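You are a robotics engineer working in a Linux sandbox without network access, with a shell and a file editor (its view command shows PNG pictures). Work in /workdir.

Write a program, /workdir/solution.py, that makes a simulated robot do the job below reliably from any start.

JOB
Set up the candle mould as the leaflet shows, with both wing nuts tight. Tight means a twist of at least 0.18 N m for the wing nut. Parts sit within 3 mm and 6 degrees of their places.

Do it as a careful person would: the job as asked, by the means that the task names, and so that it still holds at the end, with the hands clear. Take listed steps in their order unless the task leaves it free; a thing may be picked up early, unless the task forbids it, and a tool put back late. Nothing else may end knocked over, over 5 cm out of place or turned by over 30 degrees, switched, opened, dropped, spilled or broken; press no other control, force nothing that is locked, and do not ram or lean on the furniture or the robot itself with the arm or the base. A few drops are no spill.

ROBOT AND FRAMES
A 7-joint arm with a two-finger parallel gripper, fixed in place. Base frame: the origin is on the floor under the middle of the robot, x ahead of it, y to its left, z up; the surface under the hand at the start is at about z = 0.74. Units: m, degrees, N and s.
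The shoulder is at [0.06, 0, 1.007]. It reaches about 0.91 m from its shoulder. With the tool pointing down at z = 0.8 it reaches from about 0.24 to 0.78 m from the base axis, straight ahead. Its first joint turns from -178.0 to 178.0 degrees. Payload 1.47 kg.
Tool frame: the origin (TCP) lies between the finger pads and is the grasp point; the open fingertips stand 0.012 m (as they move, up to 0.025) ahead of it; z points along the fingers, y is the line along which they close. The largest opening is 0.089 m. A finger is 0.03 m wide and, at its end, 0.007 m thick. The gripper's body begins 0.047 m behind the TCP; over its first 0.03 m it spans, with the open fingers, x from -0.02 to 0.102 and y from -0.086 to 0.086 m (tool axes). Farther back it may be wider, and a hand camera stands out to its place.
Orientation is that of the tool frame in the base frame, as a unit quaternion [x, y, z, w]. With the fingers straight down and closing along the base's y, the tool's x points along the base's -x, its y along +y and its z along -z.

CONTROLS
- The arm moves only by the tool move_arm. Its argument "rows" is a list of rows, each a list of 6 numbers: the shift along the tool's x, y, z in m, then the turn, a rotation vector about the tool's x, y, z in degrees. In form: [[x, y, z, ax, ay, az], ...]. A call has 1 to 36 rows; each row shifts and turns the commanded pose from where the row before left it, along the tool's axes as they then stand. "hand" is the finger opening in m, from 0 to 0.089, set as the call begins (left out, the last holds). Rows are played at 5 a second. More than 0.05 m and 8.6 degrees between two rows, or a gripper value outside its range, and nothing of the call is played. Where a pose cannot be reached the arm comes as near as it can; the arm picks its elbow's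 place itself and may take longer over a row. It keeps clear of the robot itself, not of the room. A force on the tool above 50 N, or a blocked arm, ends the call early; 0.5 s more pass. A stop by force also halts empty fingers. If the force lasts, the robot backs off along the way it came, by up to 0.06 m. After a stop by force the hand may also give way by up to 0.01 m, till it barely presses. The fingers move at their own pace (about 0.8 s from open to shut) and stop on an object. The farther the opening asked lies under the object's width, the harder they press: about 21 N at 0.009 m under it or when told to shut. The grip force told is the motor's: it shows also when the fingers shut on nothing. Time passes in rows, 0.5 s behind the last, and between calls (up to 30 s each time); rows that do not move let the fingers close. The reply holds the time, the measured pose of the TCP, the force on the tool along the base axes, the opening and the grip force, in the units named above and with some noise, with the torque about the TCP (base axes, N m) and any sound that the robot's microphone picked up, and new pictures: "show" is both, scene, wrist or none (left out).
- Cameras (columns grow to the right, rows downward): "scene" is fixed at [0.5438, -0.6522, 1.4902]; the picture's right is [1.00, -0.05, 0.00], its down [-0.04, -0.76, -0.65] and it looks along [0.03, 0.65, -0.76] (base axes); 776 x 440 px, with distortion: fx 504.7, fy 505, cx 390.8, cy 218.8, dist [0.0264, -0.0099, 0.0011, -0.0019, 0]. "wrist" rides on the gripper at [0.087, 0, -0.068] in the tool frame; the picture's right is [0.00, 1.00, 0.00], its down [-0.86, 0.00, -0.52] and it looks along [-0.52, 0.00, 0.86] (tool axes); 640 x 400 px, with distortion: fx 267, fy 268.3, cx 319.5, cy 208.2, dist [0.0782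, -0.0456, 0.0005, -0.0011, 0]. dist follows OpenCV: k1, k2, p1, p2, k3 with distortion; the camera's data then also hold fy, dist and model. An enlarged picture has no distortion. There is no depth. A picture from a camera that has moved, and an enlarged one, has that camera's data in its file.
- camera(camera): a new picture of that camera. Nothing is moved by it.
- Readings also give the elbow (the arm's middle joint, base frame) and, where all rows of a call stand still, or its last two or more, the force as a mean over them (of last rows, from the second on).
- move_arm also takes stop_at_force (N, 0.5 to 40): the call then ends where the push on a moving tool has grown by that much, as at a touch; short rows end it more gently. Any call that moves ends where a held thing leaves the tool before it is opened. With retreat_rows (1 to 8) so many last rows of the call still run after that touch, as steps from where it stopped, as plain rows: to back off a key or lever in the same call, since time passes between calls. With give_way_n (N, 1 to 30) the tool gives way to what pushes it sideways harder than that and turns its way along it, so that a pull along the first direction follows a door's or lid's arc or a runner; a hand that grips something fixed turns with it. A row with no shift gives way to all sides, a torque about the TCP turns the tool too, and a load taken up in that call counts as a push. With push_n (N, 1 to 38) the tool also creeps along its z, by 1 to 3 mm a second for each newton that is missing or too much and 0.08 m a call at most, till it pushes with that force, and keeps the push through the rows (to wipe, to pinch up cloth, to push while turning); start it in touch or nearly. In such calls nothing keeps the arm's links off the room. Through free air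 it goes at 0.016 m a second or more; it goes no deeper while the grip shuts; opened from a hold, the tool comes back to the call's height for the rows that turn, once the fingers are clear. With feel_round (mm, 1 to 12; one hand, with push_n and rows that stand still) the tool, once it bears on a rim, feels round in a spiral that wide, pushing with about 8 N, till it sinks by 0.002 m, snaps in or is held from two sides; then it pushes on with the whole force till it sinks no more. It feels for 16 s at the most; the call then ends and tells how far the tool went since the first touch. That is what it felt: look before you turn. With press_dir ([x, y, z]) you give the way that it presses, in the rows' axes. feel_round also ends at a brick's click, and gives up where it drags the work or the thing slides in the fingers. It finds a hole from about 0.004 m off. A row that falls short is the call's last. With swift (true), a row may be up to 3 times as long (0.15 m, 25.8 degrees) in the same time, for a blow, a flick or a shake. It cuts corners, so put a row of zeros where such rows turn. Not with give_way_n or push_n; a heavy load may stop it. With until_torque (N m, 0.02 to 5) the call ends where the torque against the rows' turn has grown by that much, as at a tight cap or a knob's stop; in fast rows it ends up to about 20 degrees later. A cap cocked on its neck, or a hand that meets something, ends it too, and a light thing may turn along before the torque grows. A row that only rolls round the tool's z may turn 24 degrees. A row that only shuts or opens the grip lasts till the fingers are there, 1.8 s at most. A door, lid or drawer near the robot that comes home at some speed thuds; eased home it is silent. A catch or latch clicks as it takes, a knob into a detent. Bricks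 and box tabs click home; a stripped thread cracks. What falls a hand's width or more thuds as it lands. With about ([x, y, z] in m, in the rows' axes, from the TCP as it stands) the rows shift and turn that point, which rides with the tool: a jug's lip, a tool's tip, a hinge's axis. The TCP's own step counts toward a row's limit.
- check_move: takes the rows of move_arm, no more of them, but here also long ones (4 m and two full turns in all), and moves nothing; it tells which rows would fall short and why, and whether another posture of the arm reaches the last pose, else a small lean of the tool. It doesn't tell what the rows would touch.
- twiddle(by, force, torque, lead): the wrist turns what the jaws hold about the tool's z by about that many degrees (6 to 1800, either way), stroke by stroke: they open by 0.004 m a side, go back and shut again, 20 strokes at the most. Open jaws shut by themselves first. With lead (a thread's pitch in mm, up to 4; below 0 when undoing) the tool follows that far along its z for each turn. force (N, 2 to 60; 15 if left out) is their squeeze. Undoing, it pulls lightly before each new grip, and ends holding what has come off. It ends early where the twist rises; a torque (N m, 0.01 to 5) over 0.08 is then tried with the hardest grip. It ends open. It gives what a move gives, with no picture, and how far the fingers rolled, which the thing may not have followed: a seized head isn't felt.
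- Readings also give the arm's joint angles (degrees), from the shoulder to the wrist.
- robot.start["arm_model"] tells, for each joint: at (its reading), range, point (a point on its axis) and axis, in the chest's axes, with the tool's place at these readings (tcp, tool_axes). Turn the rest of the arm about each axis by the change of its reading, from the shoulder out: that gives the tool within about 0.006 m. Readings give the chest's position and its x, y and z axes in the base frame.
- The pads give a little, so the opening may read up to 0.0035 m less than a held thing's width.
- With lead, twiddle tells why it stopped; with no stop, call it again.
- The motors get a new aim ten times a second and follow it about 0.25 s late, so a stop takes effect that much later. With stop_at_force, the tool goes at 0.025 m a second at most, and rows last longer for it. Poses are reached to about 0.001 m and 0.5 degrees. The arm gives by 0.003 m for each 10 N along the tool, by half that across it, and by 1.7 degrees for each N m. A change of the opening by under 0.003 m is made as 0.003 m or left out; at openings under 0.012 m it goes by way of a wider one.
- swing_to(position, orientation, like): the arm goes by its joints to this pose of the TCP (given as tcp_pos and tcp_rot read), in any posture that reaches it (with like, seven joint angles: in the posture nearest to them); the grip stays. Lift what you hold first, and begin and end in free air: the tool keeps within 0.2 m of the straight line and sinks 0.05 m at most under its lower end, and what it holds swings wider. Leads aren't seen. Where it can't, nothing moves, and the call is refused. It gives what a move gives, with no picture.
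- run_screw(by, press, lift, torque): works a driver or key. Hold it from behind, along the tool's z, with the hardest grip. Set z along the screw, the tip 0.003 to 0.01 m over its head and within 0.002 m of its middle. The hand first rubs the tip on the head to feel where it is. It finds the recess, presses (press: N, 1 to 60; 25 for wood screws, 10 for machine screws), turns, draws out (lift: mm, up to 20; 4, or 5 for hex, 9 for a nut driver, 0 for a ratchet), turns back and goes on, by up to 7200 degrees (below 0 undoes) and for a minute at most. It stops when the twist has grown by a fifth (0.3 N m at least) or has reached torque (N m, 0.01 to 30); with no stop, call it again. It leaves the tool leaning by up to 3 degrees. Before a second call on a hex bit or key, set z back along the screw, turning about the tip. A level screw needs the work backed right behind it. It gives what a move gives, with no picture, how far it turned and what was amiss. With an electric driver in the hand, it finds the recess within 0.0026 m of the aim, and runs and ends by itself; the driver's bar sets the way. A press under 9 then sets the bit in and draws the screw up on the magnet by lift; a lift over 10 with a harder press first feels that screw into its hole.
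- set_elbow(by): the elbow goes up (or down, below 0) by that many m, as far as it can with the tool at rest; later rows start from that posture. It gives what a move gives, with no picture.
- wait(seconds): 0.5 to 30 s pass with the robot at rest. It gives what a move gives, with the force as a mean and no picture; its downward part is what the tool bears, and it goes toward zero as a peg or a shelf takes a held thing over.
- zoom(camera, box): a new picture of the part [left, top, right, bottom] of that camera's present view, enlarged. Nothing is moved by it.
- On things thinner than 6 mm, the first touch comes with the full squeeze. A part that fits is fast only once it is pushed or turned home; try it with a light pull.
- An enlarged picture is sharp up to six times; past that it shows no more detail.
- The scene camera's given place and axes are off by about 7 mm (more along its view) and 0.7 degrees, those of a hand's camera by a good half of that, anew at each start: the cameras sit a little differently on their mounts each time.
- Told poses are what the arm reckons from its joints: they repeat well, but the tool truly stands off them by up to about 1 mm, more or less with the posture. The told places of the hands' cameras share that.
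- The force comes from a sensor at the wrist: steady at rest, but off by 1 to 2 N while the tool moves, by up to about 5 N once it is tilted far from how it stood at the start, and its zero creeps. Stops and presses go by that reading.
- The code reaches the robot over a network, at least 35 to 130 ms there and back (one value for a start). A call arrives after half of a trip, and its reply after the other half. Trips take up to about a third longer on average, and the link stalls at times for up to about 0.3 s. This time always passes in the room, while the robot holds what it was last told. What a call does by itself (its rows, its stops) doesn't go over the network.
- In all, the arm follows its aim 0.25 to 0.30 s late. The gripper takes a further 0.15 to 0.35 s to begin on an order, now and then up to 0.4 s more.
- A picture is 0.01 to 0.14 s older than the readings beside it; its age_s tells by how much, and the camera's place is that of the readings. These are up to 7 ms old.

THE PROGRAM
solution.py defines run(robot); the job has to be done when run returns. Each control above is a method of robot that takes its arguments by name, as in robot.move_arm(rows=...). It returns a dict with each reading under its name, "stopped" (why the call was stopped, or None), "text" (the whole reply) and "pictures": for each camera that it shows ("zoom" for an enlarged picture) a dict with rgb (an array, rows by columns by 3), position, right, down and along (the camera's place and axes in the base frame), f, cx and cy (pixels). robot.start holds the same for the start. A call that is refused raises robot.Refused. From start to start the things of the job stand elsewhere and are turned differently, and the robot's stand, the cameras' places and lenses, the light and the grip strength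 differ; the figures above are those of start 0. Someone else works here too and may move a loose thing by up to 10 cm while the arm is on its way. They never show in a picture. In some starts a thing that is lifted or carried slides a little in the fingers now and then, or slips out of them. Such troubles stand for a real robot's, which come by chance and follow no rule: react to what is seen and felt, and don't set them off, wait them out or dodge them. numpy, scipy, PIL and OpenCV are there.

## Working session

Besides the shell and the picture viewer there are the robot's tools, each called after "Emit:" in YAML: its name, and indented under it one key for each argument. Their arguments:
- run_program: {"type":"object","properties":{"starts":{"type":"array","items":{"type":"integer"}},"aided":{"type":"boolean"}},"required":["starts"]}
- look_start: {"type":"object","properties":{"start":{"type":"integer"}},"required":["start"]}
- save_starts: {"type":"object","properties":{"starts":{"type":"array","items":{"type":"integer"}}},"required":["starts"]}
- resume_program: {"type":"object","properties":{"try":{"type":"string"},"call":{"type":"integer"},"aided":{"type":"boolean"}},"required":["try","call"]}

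Start 0 reads:
time: 0.0
tcp_pos: [0.4522, -0.1008, 1.0284]
tcp_rot: [0.0, 1.0, 0.001, 0.0]
ft_force: [0.0, 0.0, 0.0]
torque: [0.0, 0.0, 0.0]
gripper_width: 0.0887
grip_force: 0.1
joint angles: [-100.3, -46.9, 62.0, 118.7, 40.3, 88.5, 130.6]
elbow: [0.1409, 0.1862, 1.225]
chest position: [-0.0001, -0.0001, 1.0072]
chest axes: [[1.0, 0.0004, 0.0], [-0.0004, 1.0, 0.0], [0.0, 0.0, 1.0]]
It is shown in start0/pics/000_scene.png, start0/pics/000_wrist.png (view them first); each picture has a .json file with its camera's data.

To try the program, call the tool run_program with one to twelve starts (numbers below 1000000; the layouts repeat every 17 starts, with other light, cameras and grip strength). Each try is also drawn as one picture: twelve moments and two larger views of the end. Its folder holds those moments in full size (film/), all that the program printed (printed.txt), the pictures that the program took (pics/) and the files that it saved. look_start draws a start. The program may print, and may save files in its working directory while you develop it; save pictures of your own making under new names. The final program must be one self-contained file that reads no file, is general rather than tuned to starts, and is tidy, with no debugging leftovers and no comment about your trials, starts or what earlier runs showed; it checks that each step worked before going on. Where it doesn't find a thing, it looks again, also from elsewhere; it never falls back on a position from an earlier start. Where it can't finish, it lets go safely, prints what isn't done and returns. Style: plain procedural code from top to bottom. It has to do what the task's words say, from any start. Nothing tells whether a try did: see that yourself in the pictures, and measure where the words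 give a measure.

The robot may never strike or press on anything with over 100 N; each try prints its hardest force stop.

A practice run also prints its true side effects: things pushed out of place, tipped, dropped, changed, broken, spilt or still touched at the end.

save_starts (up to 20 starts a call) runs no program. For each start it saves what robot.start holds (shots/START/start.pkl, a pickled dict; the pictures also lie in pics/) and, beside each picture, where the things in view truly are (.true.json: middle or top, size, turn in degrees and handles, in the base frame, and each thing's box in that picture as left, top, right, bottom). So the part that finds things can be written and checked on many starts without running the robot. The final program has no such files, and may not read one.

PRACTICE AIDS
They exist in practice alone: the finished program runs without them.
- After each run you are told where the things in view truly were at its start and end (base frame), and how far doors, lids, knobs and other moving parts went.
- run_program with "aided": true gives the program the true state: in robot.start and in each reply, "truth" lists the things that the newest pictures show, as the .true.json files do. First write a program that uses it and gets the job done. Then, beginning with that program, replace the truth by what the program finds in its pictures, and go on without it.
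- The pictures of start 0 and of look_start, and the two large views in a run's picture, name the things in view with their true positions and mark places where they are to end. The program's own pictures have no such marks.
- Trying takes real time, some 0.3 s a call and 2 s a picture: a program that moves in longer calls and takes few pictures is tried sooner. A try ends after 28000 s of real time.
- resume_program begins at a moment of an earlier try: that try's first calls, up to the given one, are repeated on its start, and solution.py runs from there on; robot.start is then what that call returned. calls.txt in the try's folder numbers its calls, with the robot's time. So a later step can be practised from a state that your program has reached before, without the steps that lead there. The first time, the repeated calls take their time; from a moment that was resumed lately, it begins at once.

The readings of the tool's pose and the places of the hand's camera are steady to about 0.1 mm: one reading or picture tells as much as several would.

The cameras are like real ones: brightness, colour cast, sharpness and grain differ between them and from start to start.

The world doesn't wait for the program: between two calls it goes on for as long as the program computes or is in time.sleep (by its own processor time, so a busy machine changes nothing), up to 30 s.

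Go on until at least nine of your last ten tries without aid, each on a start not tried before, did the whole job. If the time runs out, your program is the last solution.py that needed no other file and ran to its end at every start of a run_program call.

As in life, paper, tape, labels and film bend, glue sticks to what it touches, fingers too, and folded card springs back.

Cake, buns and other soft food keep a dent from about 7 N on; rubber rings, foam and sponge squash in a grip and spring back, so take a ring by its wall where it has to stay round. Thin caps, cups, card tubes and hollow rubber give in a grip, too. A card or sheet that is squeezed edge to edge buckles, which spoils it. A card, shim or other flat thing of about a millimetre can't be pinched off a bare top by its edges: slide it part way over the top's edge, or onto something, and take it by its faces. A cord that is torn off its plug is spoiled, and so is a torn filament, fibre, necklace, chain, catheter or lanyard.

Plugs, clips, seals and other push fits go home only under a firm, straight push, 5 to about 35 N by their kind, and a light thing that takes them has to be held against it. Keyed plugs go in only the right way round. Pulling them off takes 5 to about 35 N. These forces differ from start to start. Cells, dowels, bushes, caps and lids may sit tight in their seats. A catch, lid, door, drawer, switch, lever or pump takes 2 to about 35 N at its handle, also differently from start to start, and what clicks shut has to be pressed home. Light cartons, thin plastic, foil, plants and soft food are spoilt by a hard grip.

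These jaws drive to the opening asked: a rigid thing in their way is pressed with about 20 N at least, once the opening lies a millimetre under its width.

```bash
cd /workdir; ls -laR . | head -50; cat start0/pics/*.json; nproc; free -g
```

```text
.:
total 16
drwxr-xr-x  4 agent agent 4096 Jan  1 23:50 .
drwxr-xr-x 22 root  root  4096 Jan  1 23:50 ..
drwxr-xr-x  2 agent agent 4096 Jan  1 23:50 pics
drwxr-xr-x  3 agent agent 4096 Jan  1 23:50 start0

./pics:
total 8
drwxr-xr-x 2 agent agent 4096 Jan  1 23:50 .
drwxr-xr-x 4 agent agent 4096 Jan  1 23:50 ..

./start0:
total 12
drwxr-xr-x 3 agent agent 4096 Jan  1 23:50 .
drwxr-xr-x 4 agent agent 4096 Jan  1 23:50 ..
drwxr-xr-x 2 agent agent 4096 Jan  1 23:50 pics

./start0/pics:
total 824
drwxr-xr-x 2 agent agent   4096 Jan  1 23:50 .
drwxr-xr-x 3 agent agent   4096 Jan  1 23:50 ..
-rw-r--r-- 1 agent agent    278 Jan  1  1970 000_scene.json
-rw-r--r-- 1 agent agent 517035 Jan  1  1970 000_scene.png
-rw-r--r-- 1 agent agent    272 Jan  1  1970 000_wrist.json
-rw-r--r-- 1 agent agent 304221 Jan  1  1970 000_wrist.png
{"position": [0.5438, -0.6522, 1.4902], "right": [0.9987, -0.0514, 0.0], "down": [-0.0391, -0.7596, -0.6492], "along": [0.0334, 0.6483, -0.7606], "f": 504.7, "cx": 390.8, "cy": 218.8, "fy": 505.0, "dist": [0.0264, -0.0099, 0.0011, -0.0019, 0], "model": "radial", "age_s": 0.105}{"position": [0.365, -0.1007, 1.0952], "right": [0.0019, 1.0, 0.0016], "down": [0.855, -0.0024, 0.5186], "along": [0.5186, 0.0004, -0.855], "f": 267.0, "cx": 319.5, "cy": 208.2, "fy": 268.3, "dist": [0.0782, -0.0456, 0.0005, -0.0011, 0], "model": "radial", "age_s": 0.101}2
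               total        used        free      shared  buff/cache   available
Mem:               3           0           3           0           0           3
Swap:              0           0           0
```

View /workdir/start0/pics/000_scene.png

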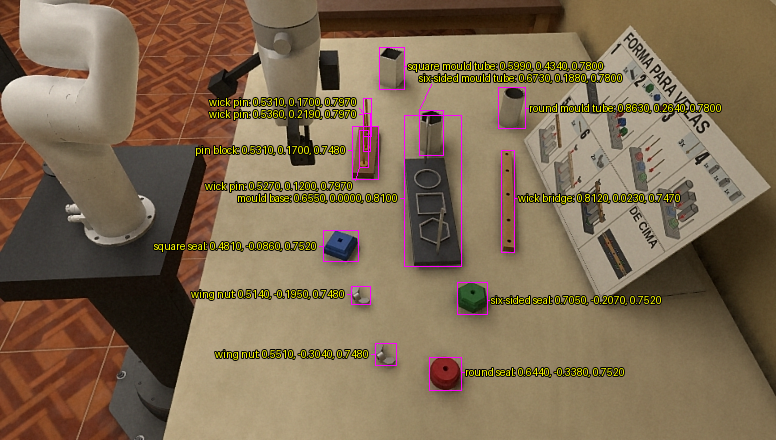

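View /workdir/start0/pics/000_wrist.png

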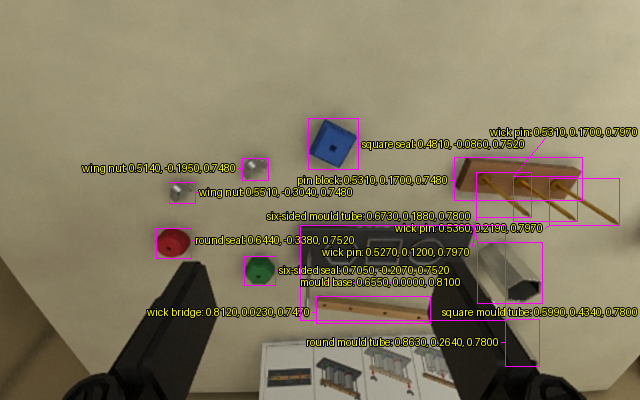

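Emit:
save_starts:
  starts: [0,1,2,3,4,5,6,7,8,9,10,11,12,13,14,15,16]

```text
shots/0: start.pkl, pics/000_scene.true.json, pics/000_wrist.true.json
shots/1: start.pkl, pics/000_scene.true.json, pics/000_wrist.true.json
shots/2: start.pkl, pics/000_scene.true.json, pics/000_wrist.true.json
shots/3: start.pkl, pics/000_scene.true.json, pics/000_wrist.true.json
shots/4: start.pkl, pics/000_scene.true.json, pics/000_wrist.true.json
shots/5: start.pkl, pics/000_scene.true.json, pics/000_wrist.true.json
shots/6: start.pkl, pics/000_scene.true.json, pics/000_wrist.true.json
shots/7: start.pkl, pics/000_scene.true.json, pics/000_wrist.true.json
shots/8: start.pkl, pics/000_scene.true.json, pics/000_wrist.true.json
shots/9: start.pkl, pics/000_scene.true.json, pics/000_wrist.true.json
shots/10: start.pkl, pics/000_scene.true.json, pics/000_wrist.true.json
shots/11: start.pkl, pics/000_scene.true.json, pics/000_wrist.true.json
shots/12: start.pkl, pics/000_scene.true.json, pics/000_wrist.true.json
shots/13: start.pkl, pics/000_scene.true.json, pics/000_wrist.true.json
shots/14: start.pkl, pics/000_scene.true.json, pics/000_wrist.true.json
shots/15: start.pkl, pics/000_scene.true.json, pics/000_wrist.true.json
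shots/16: start.pkl, pics/000_scene.true.json, pics/000_wrist.true.json
```

```bash
cd /workdir; cat > solution.py <<'E'
def run(robot):
    print({k:(v if k!='pictures' else list(v)) for k,v in robot.start.items()})
    r=robot.zoom(camera='scene',box=[520,20,776,300])
    print(r['text'])
    for b in ([570,30,700,130],[640,90,776,200],[520,100,650,210],[560,190,690,300],[600,130,730,240],[380,100,480,280],[330,90,400,190],[320,220,400,320],[420,270,500,400],[370,40,540,160],[480,140,540,260]):
        robot.zoom(camera='scene',box=b)
E
```

```text
(no output)
```

Emit:
run_program:
  starts: [0]
  aided: true

```text
start 0: the program ran to its end; ended at 2 s after 12 calls; force stops 0; side effects: none; picture: runs/002_start0/film.png
truly, at the start (base frame, m): round seal middle [0.644, -0.338, 0.752], turned -49.0 degrees; round mould tube middle [0.863, 0.264, 0.78], turned -135.0 degrees; wick pin middle [0.536, 0.219, 0.797], turned 85.0 degrees; square seal middle [0.481, -0.086, 0.752], turned -27.0 degrees; square mould tube middle [0.599, 0.434, 0.78], turned 152.0 degrees; wick pin middle [0.531, 0.17, 0.797], turned 85.0 degrees; six-sided seal middle [0.705, -0.207, 0.752], turned 88.0 degrees; six-sided mould tube middle [0.673, 0.188, 0.78], turned 22.0 degrees; wick pin middle [0.527, 0.12, 0.797], turned 85.0 degrees; wick bridge middle [0.812, 0.023, 0.747], turned -100.0 degrees; wing nut middle [0.551, -0.304, 0.748], turned 125.0 degrees; wing nut middle [0.514, -0.195, 0.748], turned 124.0 degrees; mould base middle [0.655, 0.0, 0.81], turned -90.0 degrees; pin block middle [0.531, 0.17, 0.748], turned -95.0 degrees
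truly, at the end (base frame, m): round seal middle [0.644, -0.338, 0.752], turned -49.0 degrees; round mould tube middle [0.863, 0.264, 0.78], turned -135.0 degrees; wick pin middle [0.536, 0.219, 0.797], turned 85.0 degrees; square seal middle [0.481, -0.086, 0.752], turned -27.0 degrees; square mould tube middle [0.599, 0.434, 0.78], turned 152.0 degrees; wick pin middle [0.531, 0.17, 0.797], turned 85.0 degrees; six-sided seal middle [0.705, -0.207, 0.752], turned 88.0 degrees; six-sided mould tube middle [0.673, 0.188, 0.78], turned 22.0 degrees; wick pin middle [0.527, 0.12, 0.797], turned 85.0 degrees; wick bridge middle [0.812, 0.023, 0.747], turned -100.0 degrees; wing nut middle [0.551, -0.304, 0.748], turned 125.0 degrees; wing nut middle [0.514, -0.195, 0.748], turned 124.0 degrees; mould base middle [0.655, 0.0, 0.81], turned -90.0 degrees; pin block middle [0.531, 0.17, 0.748], turned -95.0 degrees
 'centre': [0.536, 0.219, 0.797], 'size': [0.018, 0.018, 0.106], 'yaw': 85.0, 'tilt': 0, 'foot_top_z': [0.744, 0.85]}, {'name': 'square seal', 'centre': [0.481, -0.086, 0.752], 'size': [0.046, 0.046, 0.025], 'yaw': -27.0, 'tilt': 0, 'foot_top_z': [0.74, 0.765]}, {'name': 'square mould tube', 'centre': [0.599, 0.434, 0.78], 'size': [0.046, 0.046, 0.08], 'yaw': 152.0, 'tilt': 0, 'foot_top_z': [0.74, 0.82]}, {'name': 'wick pin', 'centre': [0.531, 0.17, 0.797], 'size': [0.018, 0.018, 0.106], 'yaw': 85.0, 'tilt': 0, 'foot_top_z': [0.744, 0.85]}, {'name': 'six-sided seal', 'centre': [0.705, -0.207, 0.752], 'size': [0.053, 0.046, 0.025], 'yaw': 88.0, 'tilt': 0, 'foot_top_z': [0.74, 0.765]}, {'name': 'six-sided mould tube', 'centre': [0.673, 0.188, 0.78], 'size': [0.053, 0.046, 0.08], 'yaw': 22.0, 'tilt': 0, 'foot_top_z': [0.74, 0.82]}, {'name': 'wick pin', 'centre': [0.527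, 0.12, 0.797], 'size': [0.018, 0.018, 0.106], 'yaw': 85.0, 'tilt': 0, 'foot_top_z': [0.744, 0.85]}, {'name': 'wick bridge', 'centre': [0.812, 0.023, 0.747], 'size': [0.266, 0.02, 0.014], 'yaw': -100.0, 'tilt': 0, 'foot_top_z': [0.74, 0.754]}, {'name': 'wing nut', 'centre': [0.551, -0.304, 0.748], 'size': [0.04, 0.016, 0.02], 'yaw': 125.0, 'tilt': 90, 'foot_top_z': [0.74, 0.756]}, {'name': 'wing nut', 'centre': [0.514, -0.195, 0.748], 'size': [0.04, 0.016, 0.02], 'yaw': 124.0, 'tilt': 90, 'foot_top_z': [0.74, 0.756]}, {'name': 'mould base', 'centre': [0.655, 0.0, 0.81], 'size': [0.27, 0.085, 0.139], 'yaw': -90.0, 'tilt': 0, 'foot_top_z': [0.74, 0.879]}, {'name': 'pin block', 'centre': [0.531, 0.17, 0.748], 'size': [0.15, 0.044, 0.016], 'yaw': -95.0, 'tilt': 0, 'foot_top_z': [0.74, 0.756]}], 'pictures': ['scene', 'wrist'], 'arm_model': {'at': [-100.33, -46.9, 62.03, 118.65, 40.26, 88.47, 130.57], 'range': [[-175.0, 175.0], [-116.0, 118.0], [-175.0, 175.0], [-3.0, 181.0], [-175.0, 175.0], [-95.0, 178.0], [-175.0, 175.0]], 'point': [[0.06, 0.0, 0.0], [0.06, 0.0, 0.0], [0.0984, 0.2105, 0.2002], [0.141, 0.1856, 0.2182], [0.4024, -0.0435, 0.2681], [0.4024, -0.0435, 0.2681], [0.4518, -0.1011, 0.1711]], 'axis': [[0.0, 0.0, 1.0], [0.9838, -0.1794, 0.0], [0.131, 0.7184, 0.6832], [0.5696, 0.5095, -0.6449], [0.6493, -0.7601, -0.027], [0.7604, 0.6495, 0.0014], [0.0008, 0.0012, -1.0]], 'slides': [False, False, False, False, False, False, False], 'tcp': [0.452, -0.101, 0.0213], 'tool_axes': [[-1.0, 0.0012, -0.0008], [0.0012, 1.0, 0.0012], [0.0008, 0.0012, -1.0]]}}
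1.59 times; it has an f, cx and cy of its own
```

```bash
cd /workdir; ls -R runs | head -70; cat shots/0/pics/000_scene.true.json; cat runs/002_start0/printed.txt | head -c 1500; cat runs/002_start0/calls.txt
```

```text
runs:
002_start0

runs/002_start0:
calls.txt
film
film.png
pics
printed.txt
solution.py

runs/002_start0/film:
00_0s.png
01_0s.png
02_0s.png
03_0s.png
04_0s.png
05_0s.png
06_2s.png
07_2s.png
08_2s.png
09_2s.png
10_2s.png
11_2s.png

runs/002_start0/pics:
000_scene.json
000_scene.png
000_wrist.json
000_wrist.png
001_zoom.json
001_zoom.png
002_zoom.json
002_zoom.png
003_zoom.json
003_zoom.png
004_zoom.json
004_zoom.png
005_zoom.json
005_zoom.png
006_zoom.json
006_zoom.png
007_zoom.json
007_zoom.png
008_zoom.json
008_zoom.png
009_zoom.json
009_zoom.png
010_zoom.json
010_zoom.png
011_zoom.json
011_zoom.png
012_zoom.json
012_zoom.png
{"time_s": 0.0, "things": [{"name": "round seal", "centre": [0.644, -0.338, 0.752], "size": [0.045, 0.045, 0.025], "yaw": -49.0, "tilt": 0, "foot_top_z": [0.74, 0.765], "box": [429, 357, 461, 390]}, {"name": "round mould tube", "centre": [0.863, 0.264, 0.78], "size": [0.045, 0.045, 0.08], "yaw": -135.0, "tilt": 0, "foot_top_z": [0.74, 0.82], "box": [498, 87, 525, 128]}, {"name": "wick pin", "centre": [0.536, 0.219, 0.797], "size": [0.018, 0.018, 0.106], "yaw": 85.0, "tilt": 0, "foot_top_z": [0.744, 0.85], "box": [363, 98, 371, 136]}, {"name": "square seal", "centre": [0.481, -0.086, 0.752], "size": [0.046, 0.046, 0.025], "yaw": -27.0, "tilt": 0, "foot_top_z": [0.74, 0.765], "box": [323, 230, 358, 261]}, {"name": "square mould tube", "centre": [0.599, 0.434, 0.78], "size": [0.046, 0.046, 0.08], "yaw": 152.0, "tilt": 0, "foot_top_z": [0.74, 0.82], "box": [379, 47, 404, 89]}, {"name": "wick pin", "centre": [0.531, 0.17, 0.797], "size":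 [0.018, 0.018, 0.106], "yaw": 85.0, "tilt": 0, "foot_top_z": [0.744, 0.85], "box": [363, 113, 370, 151]}, {"name": "six-sided seal", "centre": [0.705, -0.207, 0.752], "size": [0.053, 0.046, 0.025], "yaw": 88.0, "tilt": 0, "foot_top_z": [0.74, 0.765], "box": [457, 282, 487, 314]}, {"name": "six-sided mould tube", "centre": [0.673, 0.188, 0.78], "size": [0.053, 0.046, 0.08], "yaw": 22.0, "tilt": 0, "foot_top_z": [0.74, 0.82], "box": [419, 110, 443, 155]}, {"name": "wick pin", "centre": [0.527, 0.12, 0.797], "size": [0.018, 0.018, 0.106], "yaw": 85.0, "tilt": 0, "foot_top_z": [0.744, 0.85], "box": [359, 130, 368, 167]}, {"name": "wick bridge", "centre": [0.812, 0.023, 0.747], "size": [0.266, 0.02, 0.014], "yaw": -100.0, "tilt": 0, "foot_top_z": [0.74, 0.754], "box": [501, 150, 514, 252]}, {"name": "wing nut", "centre": [0.551, -0.304, 0.748], "size": [0.04, 0.016, 0.02], "yaw": 125.0, "tilt": 90, "foot_top_z": [0.74, 0.756], "box": [375, 343, 396, 365]}, {"name": "wing nut", "centre": [0.514, -0.195, 0.748], "size": [0.04, 0.016, 0.02], "yaw": 124.0, "tilt": 90, "foot_top_z": [0.74, 0.756], "box": [351, 286, 370, 304]}, {"name": "mould base", "centre": [0.655, 0.0, 0.81], "size": [0.27, 0.085, 0.139], "yaw": -90.0, "tilt": 0, "foot_top_z": [0.74, 0.879], "box": [404, 115, 461, 266]}, {"name": "pin block", "centre": [0.531, 0.17, 0.748], "size": [0.15, 0.044, 0.016], "yaw": -95.0, "tilt": 0, "foot_top_z": [0.74, 0.756], "box": [352, 126, 378, 179]}]}{'stopped': None, 'text': 'time: 0.0\ntcp_pos: [0.4522, -0.1008, 1.0284]\ntcp_rot: [0.0, 1.0, 0.001, 0.0]\nft_force: [0.0, 0.0, 0.0]\ntorque: [0.0, 0.0, 0.0]\ngripper_width: 0.0887\ngrip_force: 0.1\njoint angles: [-100.3, -46.9, 62.0, 118.7, 40.3, 88.5, 130.6]\nelbow: [0.1409, 0.1862, 1.225]\nchest position: [-0.0001, -0.0001, 1.0072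]\nchest axes: [[1.0, 0.0004, 0.0], [-0.0004, 1.0, 0.0], [0.0, 0.0, 1.0]]', 'time': 0.0, 'tcp_pos': [0.4522, -0.1008, 1.0284], 'tcp_rot': [0.0, 1.0, 0.001, 0.0], 'ft_force': [0.0, 0.0, 0.0], 'torque': [0.0, 0.0, 0.0], 'gripper_width': 0.0887, 'grip_force': 0.1, 'joint angles': [-100.3, -46.9, 62.0, 118.7, 40.3, 88.5, 130.6], 'elbow': [0.1409, 0.1862, 1.225], 'chest position': [-0.0001, -0.0001, 1.0072], 'chest axes': [[1.0, 0.0004, 0.0], [-0.0004, 1.0, 0.0], [0.0, 0.0, 1.0]], 'truth': [{'name': 'round seal', 'centre': [0.644, -0.338, 0.752], 'size': [0.045, 0.045, 0.025], 'yaw': -49.0, 'tilt': 0, 'foot_top_z': [0.74, 0.765]}, {'name': 'round mould tube', 'centre': [0.863, 0.264, 0.78], 'size': [0.045, 0.045, 0.08], 'yaw': -135.0, 'tilt': 0, 'foot_top_z': [0.74, 0.82]}, {'name': 'wick pin', 'centre': [0.536, 0.219, 0.797], 'size': [0.018, 0.018, 0.106], 'yaw': 85.0, 'tilt': 0, 'foot_top_z': [0.744, 0.85]}, {'name': 'square seal', 'centre': [0.481, -0.086, 0.752], 'size': [0.046, 0.046, 0.025], 'yaw': -27.0, 'tilt': 0, 'foot_top_z': [0.74, 0.765]}, {'name': 'square mould tube', 'centre': [0.599, 0.434, 0.78], 'size': [0.046, 0.046, 0.08], 'yaw': 1521 0.1 s zoom
2 0.2 s zoom
3 0.3 s zoom
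4 0.5 s zoom
5 0.6 s zoom
6 0.7 s zoom
7 0.8 s zoom
8 1.0 s zoom
9 1.1 s zoom
10 1.2 s zoom
11 1.3 s zoom
12 1.5 s zoom
```

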